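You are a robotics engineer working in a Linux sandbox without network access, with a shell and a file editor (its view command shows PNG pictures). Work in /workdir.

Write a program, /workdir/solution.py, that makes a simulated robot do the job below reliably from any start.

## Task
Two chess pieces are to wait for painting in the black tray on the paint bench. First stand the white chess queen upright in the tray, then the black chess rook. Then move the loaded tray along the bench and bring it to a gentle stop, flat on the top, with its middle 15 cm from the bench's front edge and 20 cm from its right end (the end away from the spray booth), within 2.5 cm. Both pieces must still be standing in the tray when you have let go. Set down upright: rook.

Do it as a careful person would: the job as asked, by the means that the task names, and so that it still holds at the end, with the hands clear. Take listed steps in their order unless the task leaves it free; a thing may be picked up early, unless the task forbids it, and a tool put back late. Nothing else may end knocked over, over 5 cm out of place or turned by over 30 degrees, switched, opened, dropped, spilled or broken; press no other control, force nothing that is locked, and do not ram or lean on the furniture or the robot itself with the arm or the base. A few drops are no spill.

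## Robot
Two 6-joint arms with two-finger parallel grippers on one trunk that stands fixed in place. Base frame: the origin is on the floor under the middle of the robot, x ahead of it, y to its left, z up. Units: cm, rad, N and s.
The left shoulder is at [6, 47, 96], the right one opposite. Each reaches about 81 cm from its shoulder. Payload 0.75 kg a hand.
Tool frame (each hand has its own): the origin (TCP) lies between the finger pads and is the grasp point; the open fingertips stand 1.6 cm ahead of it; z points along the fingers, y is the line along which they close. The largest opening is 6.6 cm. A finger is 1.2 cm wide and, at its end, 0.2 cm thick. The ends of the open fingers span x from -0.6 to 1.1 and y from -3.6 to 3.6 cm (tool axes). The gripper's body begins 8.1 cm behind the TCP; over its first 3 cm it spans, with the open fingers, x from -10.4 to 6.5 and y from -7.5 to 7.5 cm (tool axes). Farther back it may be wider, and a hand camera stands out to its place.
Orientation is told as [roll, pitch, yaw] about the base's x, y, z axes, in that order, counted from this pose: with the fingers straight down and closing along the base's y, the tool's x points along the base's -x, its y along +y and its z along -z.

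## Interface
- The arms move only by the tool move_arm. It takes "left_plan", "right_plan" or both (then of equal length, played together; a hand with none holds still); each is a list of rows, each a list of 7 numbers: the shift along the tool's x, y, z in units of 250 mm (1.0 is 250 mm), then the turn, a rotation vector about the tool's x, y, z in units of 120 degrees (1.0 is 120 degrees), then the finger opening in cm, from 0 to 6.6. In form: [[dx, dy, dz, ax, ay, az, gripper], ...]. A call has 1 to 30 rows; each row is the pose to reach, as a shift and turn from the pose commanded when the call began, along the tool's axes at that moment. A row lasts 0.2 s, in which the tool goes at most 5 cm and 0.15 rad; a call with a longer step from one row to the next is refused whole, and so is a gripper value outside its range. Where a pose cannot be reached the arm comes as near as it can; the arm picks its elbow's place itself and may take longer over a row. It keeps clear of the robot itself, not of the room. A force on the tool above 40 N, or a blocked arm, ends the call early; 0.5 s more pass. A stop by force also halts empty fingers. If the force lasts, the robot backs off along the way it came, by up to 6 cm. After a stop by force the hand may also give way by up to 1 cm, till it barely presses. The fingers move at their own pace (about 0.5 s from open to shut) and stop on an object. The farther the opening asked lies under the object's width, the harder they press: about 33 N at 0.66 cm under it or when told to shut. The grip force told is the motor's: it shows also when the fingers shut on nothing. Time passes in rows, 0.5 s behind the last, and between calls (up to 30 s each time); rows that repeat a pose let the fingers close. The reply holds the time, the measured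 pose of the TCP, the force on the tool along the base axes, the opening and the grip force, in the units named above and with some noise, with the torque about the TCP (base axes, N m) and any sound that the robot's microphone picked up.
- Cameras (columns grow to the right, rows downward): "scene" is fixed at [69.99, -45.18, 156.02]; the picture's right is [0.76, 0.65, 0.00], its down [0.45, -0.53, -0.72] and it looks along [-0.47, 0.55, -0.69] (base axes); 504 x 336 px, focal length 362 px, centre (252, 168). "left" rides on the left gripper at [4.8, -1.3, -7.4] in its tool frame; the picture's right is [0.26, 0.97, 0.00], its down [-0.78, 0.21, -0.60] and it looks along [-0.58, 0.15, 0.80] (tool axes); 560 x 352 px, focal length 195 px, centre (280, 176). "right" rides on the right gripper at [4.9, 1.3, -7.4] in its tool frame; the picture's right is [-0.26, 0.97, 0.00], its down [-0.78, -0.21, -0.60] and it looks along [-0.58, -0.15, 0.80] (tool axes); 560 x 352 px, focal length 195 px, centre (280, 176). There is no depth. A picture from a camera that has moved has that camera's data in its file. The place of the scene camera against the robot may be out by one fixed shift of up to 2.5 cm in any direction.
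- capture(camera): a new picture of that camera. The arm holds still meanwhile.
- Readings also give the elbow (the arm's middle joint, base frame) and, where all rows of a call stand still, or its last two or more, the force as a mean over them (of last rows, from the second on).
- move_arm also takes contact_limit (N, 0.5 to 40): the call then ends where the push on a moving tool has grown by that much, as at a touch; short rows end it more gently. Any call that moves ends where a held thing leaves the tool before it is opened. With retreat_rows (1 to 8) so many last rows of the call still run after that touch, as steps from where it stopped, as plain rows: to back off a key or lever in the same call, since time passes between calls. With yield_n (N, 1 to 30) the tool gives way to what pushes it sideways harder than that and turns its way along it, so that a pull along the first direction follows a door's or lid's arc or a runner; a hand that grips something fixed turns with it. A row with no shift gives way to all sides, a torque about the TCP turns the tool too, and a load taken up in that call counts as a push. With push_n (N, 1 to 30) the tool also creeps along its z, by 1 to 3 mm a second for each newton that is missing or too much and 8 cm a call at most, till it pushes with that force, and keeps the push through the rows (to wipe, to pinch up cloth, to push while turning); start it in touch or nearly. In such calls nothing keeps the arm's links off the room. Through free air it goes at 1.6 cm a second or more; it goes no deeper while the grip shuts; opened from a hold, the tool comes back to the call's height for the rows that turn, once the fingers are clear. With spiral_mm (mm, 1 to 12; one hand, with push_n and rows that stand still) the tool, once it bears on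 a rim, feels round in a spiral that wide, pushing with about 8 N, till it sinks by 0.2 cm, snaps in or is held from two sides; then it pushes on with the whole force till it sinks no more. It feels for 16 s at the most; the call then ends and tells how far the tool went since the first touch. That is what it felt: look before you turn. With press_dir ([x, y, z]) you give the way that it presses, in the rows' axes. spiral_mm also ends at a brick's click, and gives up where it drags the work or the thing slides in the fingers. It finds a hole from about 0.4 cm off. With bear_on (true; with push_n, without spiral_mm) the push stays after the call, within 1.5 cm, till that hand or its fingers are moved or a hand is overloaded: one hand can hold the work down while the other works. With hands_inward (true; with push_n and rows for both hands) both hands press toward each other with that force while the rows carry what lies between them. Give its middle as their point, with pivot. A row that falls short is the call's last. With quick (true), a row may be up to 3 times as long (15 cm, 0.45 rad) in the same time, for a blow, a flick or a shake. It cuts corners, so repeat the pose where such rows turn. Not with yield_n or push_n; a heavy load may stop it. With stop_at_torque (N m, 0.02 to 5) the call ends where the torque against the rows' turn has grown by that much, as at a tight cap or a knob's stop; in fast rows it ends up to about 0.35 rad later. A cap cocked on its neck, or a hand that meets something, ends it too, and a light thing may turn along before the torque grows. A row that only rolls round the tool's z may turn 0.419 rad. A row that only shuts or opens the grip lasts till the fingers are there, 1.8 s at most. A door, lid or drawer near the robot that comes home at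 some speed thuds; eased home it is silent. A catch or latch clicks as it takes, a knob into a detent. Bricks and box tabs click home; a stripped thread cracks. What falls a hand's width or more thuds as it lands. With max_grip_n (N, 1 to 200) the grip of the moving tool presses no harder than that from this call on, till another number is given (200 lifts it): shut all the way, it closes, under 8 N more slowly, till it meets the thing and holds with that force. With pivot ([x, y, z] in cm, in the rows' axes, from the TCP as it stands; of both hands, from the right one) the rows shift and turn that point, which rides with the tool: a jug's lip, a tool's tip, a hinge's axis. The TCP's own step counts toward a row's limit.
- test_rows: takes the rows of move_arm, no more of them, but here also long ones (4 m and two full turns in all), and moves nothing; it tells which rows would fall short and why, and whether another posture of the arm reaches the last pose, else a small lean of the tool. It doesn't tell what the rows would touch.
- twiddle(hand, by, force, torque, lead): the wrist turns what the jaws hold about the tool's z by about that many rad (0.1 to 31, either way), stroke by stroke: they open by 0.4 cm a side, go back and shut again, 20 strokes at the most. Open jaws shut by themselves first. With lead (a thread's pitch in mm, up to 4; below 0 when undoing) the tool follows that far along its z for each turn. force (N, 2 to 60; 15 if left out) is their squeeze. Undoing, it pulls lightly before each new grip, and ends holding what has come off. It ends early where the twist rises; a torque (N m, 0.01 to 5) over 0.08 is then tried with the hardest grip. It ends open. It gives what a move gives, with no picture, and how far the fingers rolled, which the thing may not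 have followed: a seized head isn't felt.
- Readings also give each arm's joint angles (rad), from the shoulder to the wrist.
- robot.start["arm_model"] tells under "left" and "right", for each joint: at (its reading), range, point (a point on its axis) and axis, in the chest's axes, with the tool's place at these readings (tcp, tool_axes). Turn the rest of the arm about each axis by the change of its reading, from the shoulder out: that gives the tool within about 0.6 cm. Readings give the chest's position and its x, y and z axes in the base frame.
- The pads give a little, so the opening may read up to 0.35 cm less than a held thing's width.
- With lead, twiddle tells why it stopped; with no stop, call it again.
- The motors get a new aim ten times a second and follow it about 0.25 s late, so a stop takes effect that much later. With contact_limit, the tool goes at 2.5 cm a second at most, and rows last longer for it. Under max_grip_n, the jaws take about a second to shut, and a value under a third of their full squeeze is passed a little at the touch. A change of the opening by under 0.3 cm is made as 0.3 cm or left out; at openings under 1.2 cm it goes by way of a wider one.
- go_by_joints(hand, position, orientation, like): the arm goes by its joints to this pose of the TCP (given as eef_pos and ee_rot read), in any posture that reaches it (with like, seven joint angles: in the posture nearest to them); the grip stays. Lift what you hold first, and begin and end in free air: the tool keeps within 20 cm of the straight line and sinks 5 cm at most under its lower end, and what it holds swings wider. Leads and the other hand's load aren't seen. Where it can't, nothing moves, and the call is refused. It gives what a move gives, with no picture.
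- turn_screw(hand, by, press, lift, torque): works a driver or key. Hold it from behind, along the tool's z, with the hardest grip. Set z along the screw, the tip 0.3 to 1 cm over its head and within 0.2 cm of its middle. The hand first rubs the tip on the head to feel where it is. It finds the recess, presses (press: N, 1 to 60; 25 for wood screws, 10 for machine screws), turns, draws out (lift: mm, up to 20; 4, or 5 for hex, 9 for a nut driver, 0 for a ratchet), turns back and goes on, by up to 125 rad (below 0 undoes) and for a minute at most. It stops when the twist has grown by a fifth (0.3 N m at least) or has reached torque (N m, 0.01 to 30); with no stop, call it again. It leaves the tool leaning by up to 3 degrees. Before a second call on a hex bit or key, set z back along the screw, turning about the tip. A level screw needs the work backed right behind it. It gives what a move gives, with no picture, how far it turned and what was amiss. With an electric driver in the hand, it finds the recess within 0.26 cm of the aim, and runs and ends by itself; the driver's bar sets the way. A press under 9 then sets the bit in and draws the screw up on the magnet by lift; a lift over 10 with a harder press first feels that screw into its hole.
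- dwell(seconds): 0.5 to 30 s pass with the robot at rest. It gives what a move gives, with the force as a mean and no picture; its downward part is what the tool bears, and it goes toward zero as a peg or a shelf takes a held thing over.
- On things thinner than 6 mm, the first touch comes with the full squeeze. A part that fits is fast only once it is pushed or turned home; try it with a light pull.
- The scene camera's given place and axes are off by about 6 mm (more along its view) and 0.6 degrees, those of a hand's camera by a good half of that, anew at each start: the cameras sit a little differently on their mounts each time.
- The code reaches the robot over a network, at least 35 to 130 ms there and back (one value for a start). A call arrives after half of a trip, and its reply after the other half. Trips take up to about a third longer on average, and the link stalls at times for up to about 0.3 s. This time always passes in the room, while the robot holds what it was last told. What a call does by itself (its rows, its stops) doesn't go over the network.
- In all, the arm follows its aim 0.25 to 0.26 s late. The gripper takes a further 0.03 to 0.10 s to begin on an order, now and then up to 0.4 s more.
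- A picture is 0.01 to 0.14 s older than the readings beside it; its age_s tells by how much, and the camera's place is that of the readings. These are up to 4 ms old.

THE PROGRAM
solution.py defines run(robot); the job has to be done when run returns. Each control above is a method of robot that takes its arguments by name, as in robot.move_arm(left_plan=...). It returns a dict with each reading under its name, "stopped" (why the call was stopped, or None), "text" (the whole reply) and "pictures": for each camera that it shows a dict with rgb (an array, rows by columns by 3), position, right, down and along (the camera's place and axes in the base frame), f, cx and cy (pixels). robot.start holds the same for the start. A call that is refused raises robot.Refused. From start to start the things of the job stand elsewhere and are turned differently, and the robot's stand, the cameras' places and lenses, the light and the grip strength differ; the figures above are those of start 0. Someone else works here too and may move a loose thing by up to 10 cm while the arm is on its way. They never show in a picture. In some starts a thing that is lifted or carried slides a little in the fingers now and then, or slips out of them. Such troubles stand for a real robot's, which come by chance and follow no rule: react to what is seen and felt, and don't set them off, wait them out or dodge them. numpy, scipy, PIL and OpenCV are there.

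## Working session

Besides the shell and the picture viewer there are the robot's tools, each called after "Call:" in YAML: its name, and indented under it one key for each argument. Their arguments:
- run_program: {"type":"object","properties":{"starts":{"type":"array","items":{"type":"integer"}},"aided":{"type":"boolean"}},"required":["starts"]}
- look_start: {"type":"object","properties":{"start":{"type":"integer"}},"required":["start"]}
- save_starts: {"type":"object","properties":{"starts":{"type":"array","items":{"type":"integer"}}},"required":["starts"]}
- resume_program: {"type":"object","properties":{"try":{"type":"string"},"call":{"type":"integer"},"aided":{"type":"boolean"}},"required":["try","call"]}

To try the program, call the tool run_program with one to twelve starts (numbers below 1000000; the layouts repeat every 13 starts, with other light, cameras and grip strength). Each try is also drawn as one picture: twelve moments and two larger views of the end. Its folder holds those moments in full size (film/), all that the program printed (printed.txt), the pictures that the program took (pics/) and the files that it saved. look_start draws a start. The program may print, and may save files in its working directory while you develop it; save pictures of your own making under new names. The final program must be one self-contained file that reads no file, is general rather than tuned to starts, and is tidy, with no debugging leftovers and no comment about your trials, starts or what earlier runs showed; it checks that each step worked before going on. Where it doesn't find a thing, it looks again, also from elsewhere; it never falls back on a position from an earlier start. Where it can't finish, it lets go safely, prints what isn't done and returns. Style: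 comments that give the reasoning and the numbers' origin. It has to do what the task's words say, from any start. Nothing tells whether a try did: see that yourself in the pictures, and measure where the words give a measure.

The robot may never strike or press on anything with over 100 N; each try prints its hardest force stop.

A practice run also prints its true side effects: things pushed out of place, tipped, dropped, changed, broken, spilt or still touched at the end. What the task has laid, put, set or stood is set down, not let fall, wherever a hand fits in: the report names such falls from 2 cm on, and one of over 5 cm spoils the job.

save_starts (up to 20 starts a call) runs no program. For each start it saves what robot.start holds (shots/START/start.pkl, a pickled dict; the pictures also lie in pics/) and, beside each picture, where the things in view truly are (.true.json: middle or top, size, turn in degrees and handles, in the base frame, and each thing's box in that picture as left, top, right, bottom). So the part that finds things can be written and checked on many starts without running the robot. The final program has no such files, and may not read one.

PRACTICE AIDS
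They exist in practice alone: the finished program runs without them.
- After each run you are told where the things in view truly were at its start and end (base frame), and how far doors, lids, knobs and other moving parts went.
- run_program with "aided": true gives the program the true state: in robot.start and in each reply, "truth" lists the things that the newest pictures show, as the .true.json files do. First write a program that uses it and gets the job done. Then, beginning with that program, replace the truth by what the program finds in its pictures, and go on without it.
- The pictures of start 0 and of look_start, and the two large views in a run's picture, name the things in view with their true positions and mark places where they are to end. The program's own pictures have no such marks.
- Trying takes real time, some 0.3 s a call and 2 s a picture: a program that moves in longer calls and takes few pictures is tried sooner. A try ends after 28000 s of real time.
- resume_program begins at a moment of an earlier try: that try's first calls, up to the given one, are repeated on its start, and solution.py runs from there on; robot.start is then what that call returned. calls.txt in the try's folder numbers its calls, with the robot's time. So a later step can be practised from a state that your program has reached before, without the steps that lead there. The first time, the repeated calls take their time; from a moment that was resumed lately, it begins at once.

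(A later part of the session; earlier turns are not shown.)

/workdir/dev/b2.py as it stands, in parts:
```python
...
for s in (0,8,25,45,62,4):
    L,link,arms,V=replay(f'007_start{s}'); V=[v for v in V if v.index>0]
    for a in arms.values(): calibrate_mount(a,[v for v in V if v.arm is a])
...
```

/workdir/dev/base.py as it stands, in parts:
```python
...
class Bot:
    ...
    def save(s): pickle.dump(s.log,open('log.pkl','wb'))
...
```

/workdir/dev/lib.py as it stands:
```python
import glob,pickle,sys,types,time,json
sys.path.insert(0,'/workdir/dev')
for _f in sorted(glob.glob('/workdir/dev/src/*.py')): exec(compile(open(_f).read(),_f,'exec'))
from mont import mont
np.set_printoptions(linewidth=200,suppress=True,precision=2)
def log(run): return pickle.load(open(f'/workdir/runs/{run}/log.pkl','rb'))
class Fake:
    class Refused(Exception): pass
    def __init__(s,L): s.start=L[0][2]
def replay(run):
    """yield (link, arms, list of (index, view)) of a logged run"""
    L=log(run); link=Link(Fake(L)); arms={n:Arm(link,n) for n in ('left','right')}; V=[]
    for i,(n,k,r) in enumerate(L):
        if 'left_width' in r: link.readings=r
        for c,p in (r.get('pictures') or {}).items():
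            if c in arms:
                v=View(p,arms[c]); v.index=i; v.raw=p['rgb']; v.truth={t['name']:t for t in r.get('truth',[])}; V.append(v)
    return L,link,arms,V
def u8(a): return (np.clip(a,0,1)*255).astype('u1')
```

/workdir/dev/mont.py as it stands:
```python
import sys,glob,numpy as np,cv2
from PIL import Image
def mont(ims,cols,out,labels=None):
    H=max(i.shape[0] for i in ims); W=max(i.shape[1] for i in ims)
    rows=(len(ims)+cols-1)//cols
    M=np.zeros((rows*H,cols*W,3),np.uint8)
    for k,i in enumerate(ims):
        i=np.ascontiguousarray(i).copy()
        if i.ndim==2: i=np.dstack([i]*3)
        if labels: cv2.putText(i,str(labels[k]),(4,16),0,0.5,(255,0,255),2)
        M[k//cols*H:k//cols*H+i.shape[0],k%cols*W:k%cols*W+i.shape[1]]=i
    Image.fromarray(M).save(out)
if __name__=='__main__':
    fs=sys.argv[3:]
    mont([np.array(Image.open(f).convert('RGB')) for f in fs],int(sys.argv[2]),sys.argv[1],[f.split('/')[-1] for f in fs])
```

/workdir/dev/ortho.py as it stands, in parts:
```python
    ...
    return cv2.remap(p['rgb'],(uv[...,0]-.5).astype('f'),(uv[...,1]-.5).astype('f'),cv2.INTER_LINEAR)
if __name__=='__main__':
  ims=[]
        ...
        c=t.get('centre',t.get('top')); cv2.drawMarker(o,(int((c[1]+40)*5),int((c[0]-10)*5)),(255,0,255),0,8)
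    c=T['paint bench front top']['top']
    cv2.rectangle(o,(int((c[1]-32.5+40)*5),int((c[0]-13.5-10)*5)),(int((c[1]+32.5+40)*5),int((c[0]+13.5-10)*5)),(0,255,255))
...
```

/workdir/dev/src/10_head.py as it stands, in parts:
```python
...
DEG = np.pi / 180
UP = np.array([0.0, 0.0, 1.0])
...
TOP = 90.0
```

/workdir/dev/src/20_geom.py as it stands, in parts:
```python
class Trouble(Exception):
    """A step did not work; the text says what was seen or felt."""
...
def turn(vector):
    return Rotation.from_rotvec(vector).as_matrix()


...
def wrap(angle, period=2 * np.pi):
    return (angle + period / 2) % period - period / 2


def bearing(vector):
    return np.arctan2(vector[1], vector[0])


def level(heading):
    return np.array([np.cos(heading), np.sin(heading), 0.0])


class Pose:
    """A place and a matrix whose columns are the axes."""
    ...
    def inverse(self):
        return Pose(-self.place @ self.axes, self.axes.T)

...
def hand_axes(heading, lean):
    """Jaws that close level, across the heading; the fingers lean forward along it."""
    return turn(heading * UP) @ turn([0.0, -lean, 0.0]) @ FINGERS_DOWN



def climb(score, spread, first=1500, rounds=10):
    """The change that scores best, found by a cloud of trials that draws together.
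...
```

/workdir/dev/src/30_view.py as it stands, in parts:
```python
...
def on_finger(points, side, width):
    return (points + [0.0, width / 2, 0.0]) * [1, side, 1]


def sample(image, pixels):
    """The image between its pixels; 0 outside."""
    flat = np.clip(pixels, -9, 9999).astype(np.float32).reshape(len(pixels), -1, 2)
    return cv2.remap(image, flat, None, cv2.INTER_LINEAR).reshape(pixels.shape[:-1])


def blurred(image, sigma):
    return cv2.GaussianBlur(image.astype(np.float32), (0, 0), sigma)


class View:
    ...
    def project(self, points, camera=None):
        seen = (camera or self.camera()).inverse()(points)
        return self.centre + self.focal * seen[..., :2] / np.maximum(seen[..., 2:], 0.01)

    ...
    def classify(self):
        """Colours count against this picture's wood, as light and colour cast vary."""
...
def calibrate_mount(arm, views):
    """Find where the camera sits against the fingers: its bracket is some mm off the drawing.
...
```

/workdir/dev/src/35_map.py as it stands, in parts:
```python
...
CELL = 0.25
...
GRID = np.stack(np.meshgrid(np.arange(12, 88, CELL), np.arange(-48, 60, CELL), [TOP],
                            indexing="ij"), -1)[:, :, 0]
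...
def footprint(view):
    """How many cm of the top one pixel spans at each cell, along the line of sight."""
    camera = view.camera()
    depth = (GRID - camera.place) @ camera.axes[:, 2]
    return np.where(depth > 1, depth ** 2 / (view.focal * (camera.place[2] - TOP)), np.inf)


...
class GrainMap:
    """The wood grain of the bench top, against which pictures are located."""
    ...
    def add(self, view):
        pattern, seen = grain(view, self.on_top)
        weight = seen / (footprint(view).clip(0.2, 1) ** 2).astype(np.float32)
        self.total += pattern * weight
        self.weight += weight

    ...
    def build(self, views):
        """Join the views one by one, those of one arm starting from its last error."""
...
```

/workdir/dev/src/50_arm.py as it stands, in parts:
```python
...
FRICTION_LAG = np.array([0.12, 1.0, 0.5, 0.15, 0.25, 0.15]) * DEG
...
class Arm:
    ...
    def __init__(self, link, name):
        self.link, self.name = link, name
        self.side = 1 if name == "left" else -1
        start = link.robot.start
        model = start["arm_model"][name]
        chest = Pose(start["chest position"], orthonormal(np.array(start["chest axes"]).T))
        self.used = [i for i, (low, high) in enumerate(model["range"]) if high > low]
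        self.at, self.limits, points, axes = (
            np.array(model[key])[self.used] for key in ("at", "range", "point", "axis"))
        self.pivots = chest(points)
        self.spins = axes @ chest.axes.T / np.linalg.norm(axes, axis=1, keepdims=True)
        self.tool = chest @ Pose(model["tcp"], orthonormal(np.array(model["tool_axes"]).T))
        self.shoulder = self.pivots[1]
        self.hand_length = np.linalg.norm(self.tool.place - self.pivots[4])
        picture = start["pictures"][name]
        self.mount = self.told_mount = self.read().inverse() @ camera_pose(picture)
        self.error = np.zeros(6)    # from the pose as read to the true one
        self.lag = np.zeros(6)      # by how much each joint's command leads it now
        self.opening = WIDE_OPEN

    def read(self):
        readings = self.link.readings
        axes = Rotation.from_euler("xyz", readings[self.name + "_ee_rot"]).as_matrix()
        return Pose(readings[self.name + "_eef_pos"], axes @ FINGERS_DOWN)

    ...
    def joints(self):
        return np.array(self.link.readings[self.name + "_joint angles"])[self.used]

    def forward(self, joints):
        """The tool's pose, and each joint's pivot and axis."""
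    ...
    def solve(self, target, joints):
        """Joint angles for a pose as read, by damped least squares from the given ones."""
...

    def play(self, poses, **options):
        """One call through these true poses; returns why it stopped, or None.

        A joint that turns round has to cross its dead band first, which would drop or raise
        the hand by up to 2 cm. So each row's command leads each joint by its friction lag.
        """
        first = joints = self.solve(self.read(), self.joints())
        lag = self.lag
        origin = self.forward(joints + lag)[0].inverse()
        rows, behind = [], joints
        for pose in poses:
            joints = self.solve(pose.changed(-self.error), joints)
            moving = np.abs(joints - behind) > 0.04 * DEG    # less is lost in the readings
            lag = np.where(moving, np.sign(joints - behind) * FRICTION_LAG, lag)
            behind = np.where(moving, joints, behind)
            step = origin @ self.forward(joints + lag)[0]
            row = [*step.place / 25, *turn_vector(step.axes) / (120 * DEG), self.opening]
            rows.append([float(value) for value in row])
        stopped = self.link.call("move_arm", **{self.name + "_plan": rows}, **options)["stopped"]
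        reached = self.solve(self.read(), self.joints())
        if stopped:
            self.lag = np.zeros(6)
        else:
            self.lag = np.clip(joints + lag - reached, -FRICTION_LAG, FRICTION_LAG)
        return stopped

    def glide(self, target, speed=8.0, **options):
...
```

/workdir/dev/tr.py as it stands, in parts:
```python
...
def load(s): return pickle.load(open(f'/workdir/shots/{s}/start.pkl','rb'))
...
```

View /workdir/dev/m1.png

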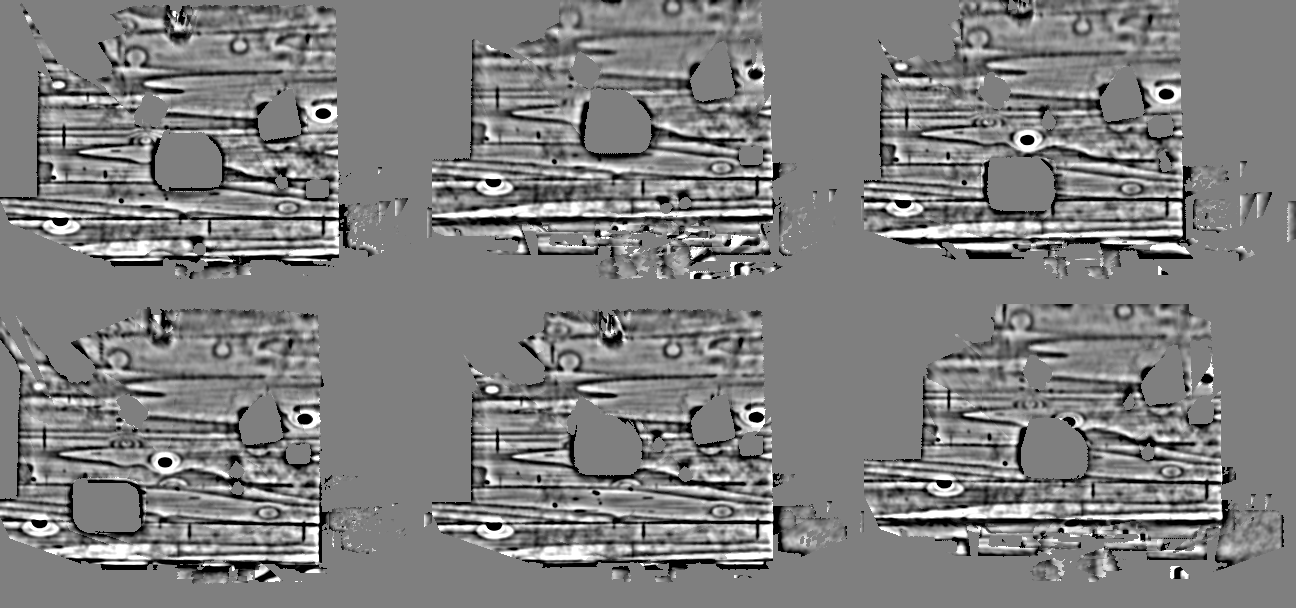

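```bash
cd /workdir/dev; cat >> src/35_map.py <<'EOF'


def overhead(views, image_of, height=0.0):
    """What each view shows at this height over each cell, and how much each one counts."""
    values, weights = [], []
    for view in views:
        pixels = view.project(GRID + height * UP)
        values.append(sample(image_of(view), pixels))
        weights.append((sample(view.free, pixels) > 0.9) / footprint(view).clip(0.15))
    return np.array(values), np.array(weights)


def cells_of(points):
    """Column and row in the map's pictures."""
    return ((points - GRID[0, 0]) / CELL)[..., 1::-1]


def find_bench(views):
    """The top's front right corner, with x across the bench and y along it."""
    values, weights = overhead(views, lambda view: view.cues["top"])
    values, weights = (values * weights ** 2).sum(0), (weights ** 2).sum(0)
    top = (values / (weights + 1e-6)).astype(np.float32)
    seen = cv2.erode((weights > 0).astype(np.float32), np.ones((3, 3)), borderValue=0)

    def step_up(corner, way, length, depths):
        """How much more of the top lies inside an edge than outside."""
        along = corner.axes[:, 1 - way] * np.arange(2, length, 0.5)[:, None]

        def score(changes):
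            turns = turn(changes[:, :1] * UP)
            middle = corner.place + along.mean(0)
            inward = (turns @ corner.axes[:, way])[:, None]
            line = middle + (along - along.mean(0)) @ turns.transpose(0, 2, 1)
            line = line + changes[:, 1, None, None] * inward
            total = 0
            for depth in depths:
                inner, outer = cells_of(line + depth * inward), cells_of(line - depth * inward)
                total = total + ((sample(top, inner) - sample(top, outer))
                                 * sample(seen, inner) * sample(seen, outer)).mean(1)
            return total / len(depths)
        return score

    # Roughly: the bench runs across in front of the robot, and its top is the quarter of the
    # map that holds the most of the wood.
    gain = np.where(seen > 0, top - 0.6, 0)[::-1, ::-1].cumsum(0).cumsum(1)[::-1, ::-1]
    return top, seen, gain
EOF
cat > b3.py <<'EOF'
from lib import *
import os
def survey(s):
    L,link,arms,V=replay(f'007_start{s}'); V=[v for v in V if v.index>0]
    for a in arms.values(): calibrate_mount(a,[v for v in V if v.arm is a])
    for v in V: v.classify()
    M=GrainMap(); f=f'/tmp/err{s}.npy'
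    if os.path.exists(f):
        for v,e in zip(V,np.load(f)): v.error=e; M.add(v)
    else: M.build(V); np.save(f,[v.error for v in V])
    T={}
    for n,k,r in L:
        for t in r.get('truth',[]): T[t['name']]=t
    return V,M,T,arms
if __name__=='__main__':
  ims=[]
  for s in (0,8,25,45,62,4):
    V,M,T,arms=survey(s)
    top,seen,gain=find_bench(V)
    i,j=np.unravel_index(gain.argmax(),gain.shape); print(GRID[i,j],np.array(T['paint bench front top']['top'])-[14.5,37.5,0])
    ims.append(u8(np.dstack([top*seen,top*seen,np.where(seen>0,top,.4)]))[::-1,::-1])
  mont(ims,3,'m1.png')
EOF
python b3.py
```

```text
[ 23.75 -24.75  90.  ] [ 24. -25.  90.]
[ 30.  -24.5  90. ] [ 34. -25.  90.]
[ 27.  -19.5  90. ] [ 29. -20.  90.]
[ 23.5 -20.   90. ] [ 24. -20.  90.]
[ 23.75 -24.75  90.  ] [ 24. -25.  90.]
[ 30.5 -29.5  90. ] [ 34. -30.  90.]
```

View /workdir/dev/m1.png

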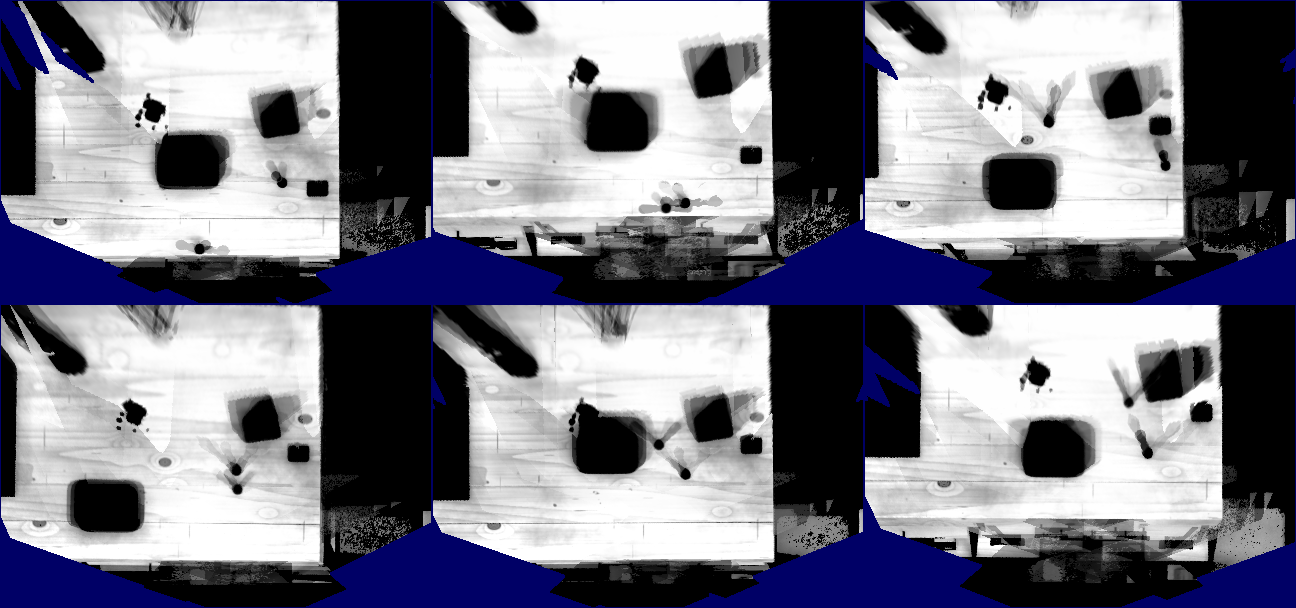

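```bash
cd /workdir/dev; python - <<'EOF'
s=open('src/35_map.py').read()
s=s[:s.index("def find_bench")]+'''def find_edge(views, way, middle):
    """The top's edge across x (way 0) or y (way 1), as a point and the direction inward.

    A view counts only where it looks out over the edge, for the bench's faces are wood too.
    """
    values, weights = overhead(views, lambda view: view.cues["top"])
    eyes = np.array([view.camera().place[way] for view in views])
    weights = weights ** 2 * (GRID[..., way] < eyes[:, None, None] - 1)
    top = ((values * weights).sum(0) / (weights.sum(0) + 1e-6)).astype(np.float32)
    seen = cv2.erode(weights.any(0).astype(np.float32), np.ones((3, 3)), borderValue=0)
    heading, along = way * np.pi / 2, np.arange(-35, 35, 0.5)[:, None]
    for spread, depths in (([4 * DEG, 10.0], (0.5, 1.5, 3.0)), ([DEG, 0.5], (0.25, 0.6))):
        def score(changes):
            inward = (turn(changes[:, :1] * UP) @ level(heading))[:, None]
            line = middle + changes[:, 1, None, None] * inward + along * np.cross(UP, inward)
            sides = [cells_of(line + np.multiply.outer([depth, -depth], inward)) for depth in depths]
            return np.mean([(sample(top, inner) - sample(top, outer)) * sample(seen, inner)
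                            * sample(seen, outer) for inner, outer in sides], 0).sum(1) * 0.5

        (angle, shift), length = climb(score, np.array(spread), 3000)
        heading += angle
        middle = middle + shift * level(heading)
    if length < 5:    # cm of edge, if it had full contrast
        raise Trouble("an edge of the bench is not to be seen")
    return middle, level(heading)


def find_corner(views):
    """The top's front right corner, with x across the bench and y along it."""
    # The search begins where the edges of a bench that suits the arms' reach would be.
    front, across = find_edge(views, 0, np.array([30.0, 5.0, TOP]))
    end, along = find_edge(views, 1, np.array([55.0, -25.0, TOP]))
    if abs(across @ along) > np.sin(4 * DEG):
        raise Trouble("the edges found do not make a square corner")
    place = np.linalg.solve([across, along, UP], [across @ front, along @ end, TOP])
    return Pose(place, turn(bearing(across + np.cross(along, UP)) * UP))
'''
open('src/35_map.py','w').write(s)
EOF
cat > src/40_things.py <<'EOF'


# ------------------------------------------------------------------------------ things

TRAY_LENGTH, TRAY_WIDTH, TRAY_HEIGHT = 16.0, 11.0, 3.0
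TRAY_CORNER, TRAY_WALL, TRAY_FLOOR = 2.75, 0.5, 0.4
# Height and radius along each piece, measured from its outline.
QUEEN_PROFILE = [(0, 1.3), (0.45, 1.3), (1.5, 0.6), (2.45, 0.45), (2.6, 0.87), (2.8, 0.87),
                 (3.1, 0.45), (4.0, 0.55), (4.9, 1.0), (5.1, 1.0), (5.3, 0.3), (5.8, 0.25)]
ROOK_PROFILE = [(0, 1.3), (0.45, 1.3), (1.4, 0.7), (2.35, 0.55), (2.5, 0.87), (2.7, 0.87),
                (3.0, 0.65), (3.3, 0.92), (4.6, 0.92)]
ROUND = np.array([level(angle) for angle in np.arange(40) * 9 * DEG])


def turned_rings(profile):
    heights, radii = np.array(profile).T
    steps = np.union1d(heights, np.arange(0, heights[-1], 0.2))
    return np.interp(steps, heights, radii)[:, None, None] * ROUND + steps[:, None, None] * UP


def tray_rings():
    """A box with round corners; its x is across the tray and its y along it."""
    half = np.array([TRAY_WIDTH / 2 - TRAY_CORNER, TRAY_LENGTH / 2 - TRAY_CORNER, 0])
    around = np.array([level(angle) for angle in np.arange(120) * 3 * DEG]) * [6, 8, 0]
    core = np.clip(around, -half, half)
    rim = core + TRAY_CORNER * (around - core) / np.linalg.norm(around - core, axis=1)[:, None]
    return rim + np.linspace(0, TRAY_HEIGHT, 9)[:, None, None] * UP


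def fill_slices(canvas, pixels, value):
    rings = np.rint(pixels).clip(-9999, 9999).astype(np.int32)
    for lower, upper in zip(rings, rings[1:]):
        cv2.fillConvexPoly(canvas, cv2.convexHull(np.vstack([lower, upper])), value)


def outline(eye, rings):
    """Points of a solid that make its outline from this eye, and their directions outward."""
    ahead = rings.mean((0, 1)) - eye
    ahead /= np.linalg.norm(ahead)
    across = np.linalg.svd(ahead[None])[2][1:]
    flat = (rings - eye) @ across.T / ((rings - eye) @ ahead).clip(0.5)[..., None]
    flat = (flat - flat.min((0, 1))) * 190 / np.ptp(flat, axis=(0, 1)).max() + 5
    canvas = np.zeros((200, 200), np.uint8)
    fill_slices(canvas, flat, 1)
    border = cv2.findContours(canvas, cv2.RETR_EXTERNAL, cv2.CHAIN_APPROX_NONE)[0][0][:, 0]
    run = (np.roll(border, -4, 0) - np.roll(border, 4, 0))[::8]
    outward = run[:, ::-1] * [-1, 1] / np.linalg.norm(run, axis=1, keepdims=True).clip(1)
    nearest = cKDTree(flat.reshape(-1, 2)).query(border[::8])[1]
    return rings.reshape(-1, 3)[nearest], outward @ across


class Thing:
    """A solid made of rings, with its origin in the middle of its underside."""

    def __init__(self, name, cue, rings):
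        self.name, self.cue, self.rings = name, cue, rings
        self.height = rings[-1, 0, 2]
        self.pose = None

    def uncovered(self, view, others):
        """The pixels in which this thing's outline can show."""
        free = view.free.copy()
        for other in others:
            if other is not self and other.pose is not None and self.cue == "dark":
                rings = other.pose(other.rings * [1.04, 1.04, 1.04])
                fill_slices(free, view.project(rings), 0)
        return cv2.erode(free, np.ones((3, 3)), borderValue=0)

    def fit(self, views, pose, spread, others=(), axes=np.eye(3)):
        """Move the solid until its outline lies on the edges in the views.

        `spread` tells how far it may be turned about and shifted along `axes`. Returns the
        pose, the mean contrast along the outline, and how many whole outlines were seen.
        """
        frees = [self.uncovered(view, others) for view in views]
        contrast = shown = 0.0
        for share, steps in ((1.0, (0.2, 0.55)), (0.25, (0.1, 0.25)), (0.08, (0.1, 0.25))):
            rings = pose(self.rings)
            middle = rings.mean((0, 1))
            edges = []
            for view, free in zip(views, frees):
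                camera = view.camera()
                points, outward = outline(camera.place, rings)
                # A step of under a pixel and a half would be lost in the blur.
                least = 1.5 * np.linalg.norm(middle - camera.place) / view.focal
                widths = np.array(steps) * max(1, least / steps[0])
                probes = points + np.multiply.outer(np.r_[-widths, widths], outward)
                if sample(free, view.project(probes, camera)).any():
                    edges.append((view, camera, free, probes - middle))
            if not edges:
                return pose, 0.0, 0.0

            def measure(changes):
                turns, shifts = turn(changes[:, :3] @ axes.T), middle + changes[:, 3:] @ axes.T
                total = count = 0
                for view, camera, free, probes in edges:
                    points = probes.reshape(-1, 3) @ turns.transpose(0, 2, 1) + shifts[:, None]
                    pixels = view.project(points, camera).reshape(len(changes), 4, -1, 2)
                    cue, seen = sample(view.cues[self.cue], pixels), sample(free, pixels).min(1)
                    total = total + ((cue[:, :2] - cue[:, 2:]).mean(1) * seen).mean(1)
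                    count = count + seen.mean(1)
                return total, count

            change = climb(lambda changes: measure(changes)[0], spread * share, 400, 6)[0]
            total, count = measure(change[None])
            contrast, shown = total[0] / max(count[0], 0.2), count[0]
            turning = turn(axes @ change[:3])
            pose = Pose(middle + axes @ change[3:] + turning @ (pose.place - middle),
                        turning @ pose.axes)
        return pose, contrast, shown


def on_bench_spread(degrees, cm):
    return np.array([0, 0, degrees * DEG, cm, cm, 0])


def blobs(views, cue, height, size, on_top, count):
    """The likeliest places of a thing this many cm across, seen alike by all views."""
    values, weights = overhead(views, lambda view: view.cues[cue], height)
    weights = np.minimum(weights, 3)
    agreed = np.exp((np.log(values + 0.1) * weights).sum(0) / (weights.sum(0) + 1e-6)) - 0.1
    seen = weights.any(0) & on_top
    inner, outer = (blurred(agreed * seen, cm / CELL) / (blurred(seen, cm / CELL) + 0.05)
                    for cm in (size / 4, size))
    peaks = (inner - outer) * seen
    places = []
    for _ in range(count):
        places.append(GRID[np.unravel_index(peaks.argmax(), peaks.shape)])
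        peaks[np.linalg.norm(GRID - places[-1], axis=-1) < size] = -1
    return places
EOF
cat > b4.py <<'EOF'
from b3 import *
def draw(v,th,pose,o=None,col=(255,0,255),z=1):
    o=cv2.resize(v.raw,None,fx=z,fy=z,interpolation=cv2.INTER_CUBIC) if o is None else o
    p,n=outline(v.camera().place,pose(th.rings))
    for q,r in zip(v.project(p),v.project(p+0.1*n)):
        if np.abs(q).max()<2000: cv2.circle(o,tuple(np.rint((q+.5)*z-.5).astype(int)),0 if z==1 else 1,col,-1)
    return o
if __name__=='__main__':
  for s in (0,8,25,45,62,4):
    V,M,T,arms=survey(s); t=time.time()
    try: c=find_corner(V); print(s,c.place,bearing(c.axes[:,0])/DEG,np.array(T['paint bench front top']['top'])-[14.5,37.5,0],time.time()-t)
    except Trouble as e: print(s,e); c=Pose(np.array(T['paint bench front top']['top'])-[14.5,37.5,0])
    on=(c.inverse()(GRID)[...,:2]>0).all(-1)
    tray=Thing('tray','dark',tray_rings()); Q=Thing('queen','white',turned_rings(QUEEN_PROFILE)); R=Thing('rook','dark',turned_rings(ROOK_PROFILE))
    t=time.time()
    for p in blobs(V,'dark',2,12,on,2):
        for yaw in (0,60,120):
            f=tray.fit(V,Pose(p,turn(yaw*DEG*UP)),on_bench_spread(25,2)); print('   tray',p[:2],f[0].place[:2],round(bearing(f[0].axes[:,0])/DEG,1),np.array(f[1:]),T['resin vat']['centre'][:2])
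            if tray.pose is None or f[1]>best: tray.pose,best=f[:2]
    print(time.time()-t)
    for th,n in ((Q,'printed queen'),(R,'printed rook')):
        t=time.time()
        for p in blobs(V,th.cue,1,3,on,3):
            f=th.fit(V,Pose(p),on_bench_spread(0,1),[tray]); print('  ',th.name,p[:2],f[0].place[:2],np.array(f[1:]),T[n]['centre'][:2])
    print(time.time()-t)
EOF
python b4.py
```

```text
0 an edge of the bench is not to be seen
   tray [46.5 12. ] [45.89 12.88] -0.1 [0.78 3.81] [45.9, 12.9]
   tray [46.5 12. ] [45.89 12.84] 0.1 [0.79 3.79] [45.9, 12.9]
   tray [46.5 12. ] [45.89 12.85] 179.4 [0.79 3.81] [45.9, 12.9]
   tray [87.75 39.25] [84.2  43.57] -9.2 [0.1  1.61] [45.9, 12.9]
   tray [87.75 39.25] [80.35 39.36] 108.7 [0.11 1.54] [45.9, 12.9]
   tray [87.75 39.25] [92.1 39.7] 101.8 [0.05 3.14] [45.9, 12.9]
1.4319648742675781
   queen [25.25 10.  ] [25.57 10.01] [0.82 3.35] [25.6, 10.1]
   queen [74.25 42.  ] [75.92 43.32] [0.26 0.59] [25.6, 10.1]
   queen [59.   20.75] [57.88 21.19] [0.17 3.  ] [25.6, 10.1]
   rook [ 41.75 -11.  ] [ 42.12 -10.7 ] [0.76 3.86] [42.1, -10.7]
   rook [51.75 18.  ] [49.79 21.05] [0.06 1.11] [42.1, -10.7]
   rook [41.75 19.25] [42.75 21.34] [0.05 1.45] [42.1, -10.7]
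0.6025922298431396
8 [ 33.76 -25.61  90.  ] 0.6909594041688774 [ 34. -25.  90.] 0.921680212020874
   tray [56.  13.5] [55.26 13.7 ] -0.1 [0.83 6.24] [55.4, 13.9]
   tray [56.  13.5] [55.25 13.7 ] -0.2 [0.83 6.23] [55.4, 13.9]
   tray [56.  13.5] [55.24 13.7 ] -179.8 [0.83 6.23] [55.4, 13.9]
   tray [87.75 53.75] [94.14 57.98] -47.9 [0.15 3.9 ] [55.4, 13.9]
   tray [87.75 53.75] [94.99 54.71] 13.8 [0.12 3.94] [55.4, 13.9]
   tray [87.75 53.75] [96.07 56.52] 55.0 [0.13 3.95] [55.4, 13.9]
1.6761524677276611
   queen [37.  -3.5] [37.05 -3.48] [0.79 3.44] [37.2, -3.0]
   queen [69.  20.5] [69.84 19.33] [0.19 6.  ] [37.2, -3.0]
   queen [ 64.75 -24.25] [ 63.7  -25.35] [0.19 2.01] [37.2, -3.0]
   rook [35.75  1.5 ] [35.77  1.33] [0.76 3.62] [35.9, 1.8]
   rook [62.  18.5] [61.96 14.28] [0.   2.38] [35.9, 1.8]
   rook [50.5 19. ] [48.94 17.86] [0.07 0.63] [35.9, 1.8]
0.8496501445770264
25 an edge of the bench is not to be seen
   tray [41.5  21.25] [40.75 20.75] -1.0 [0.71 3.34] [41.2, 20.6]
   tray [41.5  21.25] [40.75 20.76] -0.9 [0.71 3.33] [41.2, 20.6]
   tray [41.5  21.25] [40.75 20.75] 179.0 [0.71 3.33] [41.2, 20.6]
   tray [ 47.5 -16.5] [ 45.25 -22.32] -51.3 [0.1 2.8] [41.2, 20.6]
   tray [ 47.5 -16.5] [ 52.27 -19.68] 91.2 [0.12 3.01] [41.2, 20.6]
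   tray [ 47.5 -16.5] [ 44.23 -21.24] 110.7 [0.09 2.86] [41.2, 20.6]
1.5437891483306885
   queen [57.   13.75] [57.23 13.66] [0.79 6.92] [57.7, 13.5]
   queen [79.5 48.5] [80.86 50.17] [0.18 1.92] [57.7, 13.5]
   queen [77.   59.75] [78.55 59.44] [0.43 0.55] [57.7, 13.5]
   rook [ 46.   -15.75] [ 46.36 -15.55] [0.67 3.  ] [46.5, -15.7]
   rook [46. 27.] [43.53 29.08] [0.07 1.25] [46.5, -15.7]
   rook [38.5  13.75] [36.87 10.56] [0.02 1.95] [46.5, -15.7]
0.6237516403198242
45 [ 23.75 -20.34  90.  ] 0.19260653438132716 [ 24. -20.  90.] 0.967409610748291
   tray [36.75 33.  ] [36.15 32.63] 0.5 [0.64 2.93] [35.9, 32.6]
   tray [36.75 33.  ] [36.18 32.59] -0.1 [0.64 2.94] [35.9, 32.6]
   tray [36.75 33.  ] [36.19 32.6 ] 179.9 [0.64 2.94] [35.9, 32.6]
   tray [87.75 44.25] [81.81 46.14] -3.6 [0.1  3.84] [35.9, 32.6]
   tray [87.75 44.25] [80.9  44.51] 108.0 [0.12 3.87] [35.9, 32.6]
   tray [87.75 44.25] [82.86 40.79] 134.6 [0.11 3.88] [35.9, 32.6]
1.315342664718628
   queen [46.    0.75] [46.19  0.7 ] [0.88 4.99] [46.5, 1.0]
   queen [59.25 25.25] [60.24 24.12] [0.2  4.98] [46.5, 1.0]
   queen [40.5 59. ] [40.49 57.76] [0.27 0.9 ] [46.5, 1.0]
   rook [41.5  0.5] [41.42  0.51] [0.79 2.75] [41.6, 0.7]
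   rook [41.5 39.5] [36.83 41.53] [0.05 0.98] [41.6, 0.7]
   rook [41.  26.5] [40.12 24.62] [0.08 1.4 ] [41.6, 0.7]
0.6899893283843994
62 [ 24.53 -25.82  90.  ] 1.1153578216839006 [ 24. -25.  90.] 0.9653885364532471
   tray [51.25 16.  ] [50.73 16.1 ] -0.5 [0.83 5.21] [50.8, 16.5]
   tray [51.25 16.  ] [50.74 16.08] -0.5 [0.83 5.21] [50.8, 16.5]
   tray [51.25 16.  ] [50.73 16.11] 180.0 [0.83 5.23] [50.8, 16.5]
   tray [79.75 59.75] [78.14 63.18] 55.7 [0.22 1.1 ] [50.8, 16.5]
   tray [79.75 59.75] [78.45 60.84] 143.4 [0.17 1.21] [50.8, 16.5]
   tray [79.75 59.75] [81.63 63.15] 150.7 [0.2  1.64] [50.8, 16.5]
1.7593138217926025
   queen [44.75 -3.75] [45.13 -3.58] [0.9 4. ] [45.2, -3.1]
   queen [ 60.5 -25. ] [ 63.98 -25.29] [0.16 1.93] [45.2, -3.1]
   queen [60.25 21.  ] [61.33 20.59] [0.18 5.  ] [45.2, -3.1]
   rook [82.   59.75] [82.93 62.71] [0.33 1.5 ] [52.6, 3.6]
   rook [52.5   3.25] [52.57  3.17] [0.79 6.87] [52.6, 3.6]
   rook [57.25 21.5 ] [60.02 22.26] [0.02 2.46] [52.6, 3.6]
0.8662641048431396
4 [ 34.15 -29.88  90.  ] 0.408719684894909 [ 34. -30.  90.] 1.1240801811218262
   tray [50.5 12. ] [49.83 12.48] -1.2 [0.8  5.12] [49.6, 12.4]
   tray [50.5 12. ] [49.82 12.5 ] -1.7 [0.8  5.12] [49.6, 12.4]
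   tray [50.5 12. ] [49.82 12.49] 178.3 [0.8  5.09] [49.6, 12.4]
   tray [87.75 48.25] [93.46 50.44] -49.7 [0.12 3.5 ] [49.6, 12.4]
   tray [87.75 48.25] [90.76 55.85] 137.8 [0.14 2.68] [49.6, 12.4]
   tray [87.75 48.25] [94.81 52.14] 132.3 [0.14 3.53] [49.6, 12.4]
1.6723041534423828
   queen [ 50.   -11.25] [ 50.43 -11.13] [0.86 4.56] [50.4, -11.2]
   queen [69.  15.5] [70.2  14.52] [0.18 7.78] [50.4, -11.2]
   queen [ 50.75 -29.75] [ 48.78 -30.74] [0.16 2.6 ] [50.4, -11.2]
   rook [62.75 -6.25] [62.97 -6.3 ] [0.69 7.89] [63.0, -6.3]
   rook [56.  17.5] [55.15 19.89] [0.02 1.07] [63.0, -6.3]
   rook [45.75 18.75] [44.29 20.08] [0.04 1.42] [63.0, -6.3]
0.8852329254150391
```

```bash
cd /workdir/dev; python - <<'EOF'
s=open('src/50_arm.py').read()
s=s.replace('''        first = joints = self.solve(self.read(), self.joints())
        lag = self.lag
        origin = self.forward(joints + lag)[0].inverse()
        rows, behind = [], joints
''','''        behind = turned_at = joints = self.solve(self.read(), self.joints())
        lag, rows = self.lag, []
        origin = self.forward(joints + lag)[0].inverse()
''')
s=s.replace('''            lag = np.where(moving, np.sign(joints - behind) * FRICTION_LAG, lag)
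            behind = np.where(moving, joints, behind)
''','''            turned_at = np.where(moving & ((joints - behind) * lag < 0), behind, turned_at)
            lag = np.where(moving, np.sign(joints - behind) * FRICTION_LAG, lag)
            behind = np.where(moving, joints, behind)
''')
s=s.replace('''        if stopped:
            self.lag = np.zeros(6)
        else:
            self.lag = np.clip(joints + lag - reached, -FRICTION_LAG, FRICTION_LAG)
        return stopped
''','''        followed = (reached - turned_at) * np.sign(lag) > 0.1 * DEG
        stuck_lag = np.clip(joints + lag - reached, -FRICTION_LAG, FRICTION_LAG)
        # A stop takes the command back to about where the hand is.
        self.lag = np.zeros(6) if stopped else np.where(followed, lag, stuck_lag)
        return stopped
''')
s=s.replace('''        picture = start["pictures"][name]
''','''        self.upper_arm, self.forearm = np.linalg.norm(
            self.pivots[[2, 4]] - self.pivots[[1, 2]], axis=1)
        picture = start["pictures"][name]
''')
s=s.replace('''    def play(self''','''    def strain(self, pose):
        """How near a pose is to the arm's limits: 0 at ease, 1 at the most that is asked."""
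        span = pose(-self.hand_length * UP) - self.shoulder
        length, facing = np.linalg.norm(span), bearing(span)
        # The last 2.5 cm of stretch take so much torque that the force reading nears its stop.
        stretch = 1 - (self.upper_arm + self.forearm - 2.5 - length) / 5
        if stretch > 1 or length < 25:
            return np.inf
        slope = np.arcsin(span[2] / length) - np.arccos(
            (length ** 2 + self.forearm ** 2 - self.upper_arm ** 2) / (2 * length * self.forearm))
        bend = np.arccos((level(facing) * np.cos(slope) + UP * np.sin(slope)) @ pose.axes[:, 2])
        twist = abs(wrap(bearing(pose.axes[:, 1]) - np.pi / 2 - facing))
        return max(0, stretch, 1 - (self.limits[4, 1] - 0.12 - bend) / 0.3, twist / (100 * DEG))

    def play(self''')
open('src/50_arm.py','w').write(s)
EOF
python -c "
from lib import *
L,link,arms,V=replay('007_start0'); a=arms['left']; print(a.limits,a.pivots,a.upper_arm,a.forearm,a.hand_length)
print(arms['right'].limits)
for l in (-30,-15,0,20,30,45,60):
  print(l,[round(a.strain(Pose([6+r,47,94.5],hand_axes(0,l*DEG))),1) for r in range(25,76,5)])
"
cat > src/60_room.py <<'EOF'


# ------------------------------------------------------------------------ room to move in

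def hand_points(width):
    """Points on the fingers and on the front of the gripper's body, in tool axes."""
    back = np.arange(0, 8, 0.6)[:, None]
    near, far = TIP_NEAR + back * EDGE_NEAR, TIP_FAR + back * EDGE_FAR
    edges = np.vstack([near, far, near * [1, 0, 1], far * [1, 0, 1] + near * [0, 1, 0]])
    body = np.array(list(itertools.product(
        np.linspace(-10.4, 6.5, 12), np.linspace(-7.5, 7.5, 11), (-8.1, -11.0))))
    return np.vstack([on_finger(edges, -1, width), on_finger(edges, 1, width), body])


def solid_points(thing):
    """Points on a thing's surface; for the tray, on its walls alone."""
    return thing.rings[::2, ::2].reshape(-1, 3)


def clutter(views, on_top, things):
    """Points in whatever else stands on the bench: where no view sees wood through it."""
    solid, points = on_top.copy(), []
    for thing in things:
        mask = np.zeros(solid.shape, np.uint8)
        fill_slices(mask, cells_of(thing.pose(thing.rings)), 1)
        solid &= cv2.dilate(mask, np.ones((13, 13))) == 0
    for height in np.arange(0.5, 12, 0.75):
        wood, weights = overhead(views, lambda view: view.wood, height)
        solid &= weights.any(0) & ~((wood > 0.5) & (weights > 0)).any(0)
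        # Specks under a cm across are stains and seams.
        solid = cv2.morphologyEx(solid.astype(np.uint8), cv2.MORPH_OPEN, np.ones((4, 4))) > 0
        points.append(GRID[::2, ::2][solid[::2, ::2]] + height * UP)
    return np.vstack(points)


class Room:
    """What a hand, and what it holds, has to keep away from."""

    def __init__(self, clutter_points, things):
        points = [clutter_points, [[0, 0, 0]]] + [t.pose(solid_points(t)) for t in things]
        self.tree = cKDTree(np.vstack(points))

    def gap(self, poses, points):
        """The least distance that these points of the hand keep in these poses, up to 3 cm."""
        placed = np.vstack([pose(points) for pose in poses])
        return min(3.0, self.tree.query(placed, distance_upper_bound=3.0)[0].min())
EOF
cat > b5.py <<'EOF'
from b4 import *
ims=[]
for s in (0,8,25,45,62,4):
    V,M,T,arms=survey(s)
    c=Pose(np.array(T['paint bench front top']['top'])-[14.5,37.5,0])
    on=(c.inverse()(GRID)[...,:2]>0.5).all(-1)
    tray=Thing('tray','dark',tray_rings()); Q=Thing('queen','white',turned_rings(QUEEN_PROFILE)); R=Thing('rook','dark',turned_rings(ROOK_PROFILE))
    for th,n in ((tray,'resin vat'),(Q,'printed queen'),(R,'printed rook')): th.pose=Pose(T[n]['centre'][:2]+[90])
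    t=time.time(); P=clutter(V,on,[tray,Q,R]); print(len(P),time.time()-t)
    H=np.zeros(GRID.shape[:2]); k=np.rint(cells_of(P)).astype(int); np.maximum.at(H,(k[:,1],k[:,0]),P[:,2]-90); H=cv2.dilate(H,np.ones((2,2)))
    o=cv2.applyColorMap(u8(H/12),cv2.COLORMAP_JET)[...,::-1].copy(); o[H==0]=u8(M.picture()[0]*4+.5)[H==0][:,None]
    ims.append(o[::-1,::-1])
mont(ims,3,'m1.png')
EOF
python b5.py
```

```text
[[-3.05  3.05]
 [-1.82  1.22]
 [ 0.03  3.11]
 [-3.05  3.05]
 [-1.83  2.2 ]
 [-3.05  3.05]] [[  5.98  46.99  91.21]
 [  5.98  46.99  96.01]
 [ 12.36  39.37 124.94]
 [ 24.93  24.34 128.91]
 [ 31.22  16.82 130.9 ]
 [ 31.14  16.93 120.43]] 30.589437719578953 29.995394646511997 19.97164239615761
[[-3.05  3.05]
 [-1.82  1.22]
 [ 0.03  3.11]
 [-3.05  3.05]
 [-1.83  2.2 ]
 [-3.05  3.05]]
-30 [np.float64(0.0), np.float64(0.0), np.float64(0.0), np.float64(0.3), np.float64(0.9), inf, inf, inf, inf, inf, inf]
-15 [np.float64(0.0), np.float64(0.0), np.float64(0.0), np.float64(0.0), np.float64(0.0), np.float64(1.0), inf, inf, inf, inf, inf]
0 [np.float64(0.0), np.float64(0.0), np.float64(0.0), np.float64(0.0), np.float64(0.0), np.float64(0.0), np.float64(1.0), inf, inf, inf, inf]
20 [np.float64(0.0), np.float64(0.0), np.float64(0.0), np.float64(0.0), np.float64(0.0), np.float64(0.0), np.float64(0.0), np.float64(0.6), inf, inf, inf]
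30 [inf, np.float64(0.0), np.float64(0.0), np.float64(0.0), np.float64(0.0), np.float64(0.0), np.float64(0.0), np.float64(0.0), np.float64(0.8), inf, inf]
45 [inf, inf, inf, np.float64(0.0), np.float64(0.0), np.float64(0.0), np.float64(0.0), np.float64(0.0), np.float64(0.0), np.float64(0.8), inf]
60 [inf, inf, inf, inf, np.float64(0.0), np.float64(0.0), np.float64(0.0), np.float64(0.0), np.float64(0.0), np.float64(0.1), inf]
20269 0.8469266891479492
18922 0.7730891704559326
8362 0.7369391918182373
10471 0.7428891658782959
21337 0.7266628742218018
18989 0.7140364646911621
```

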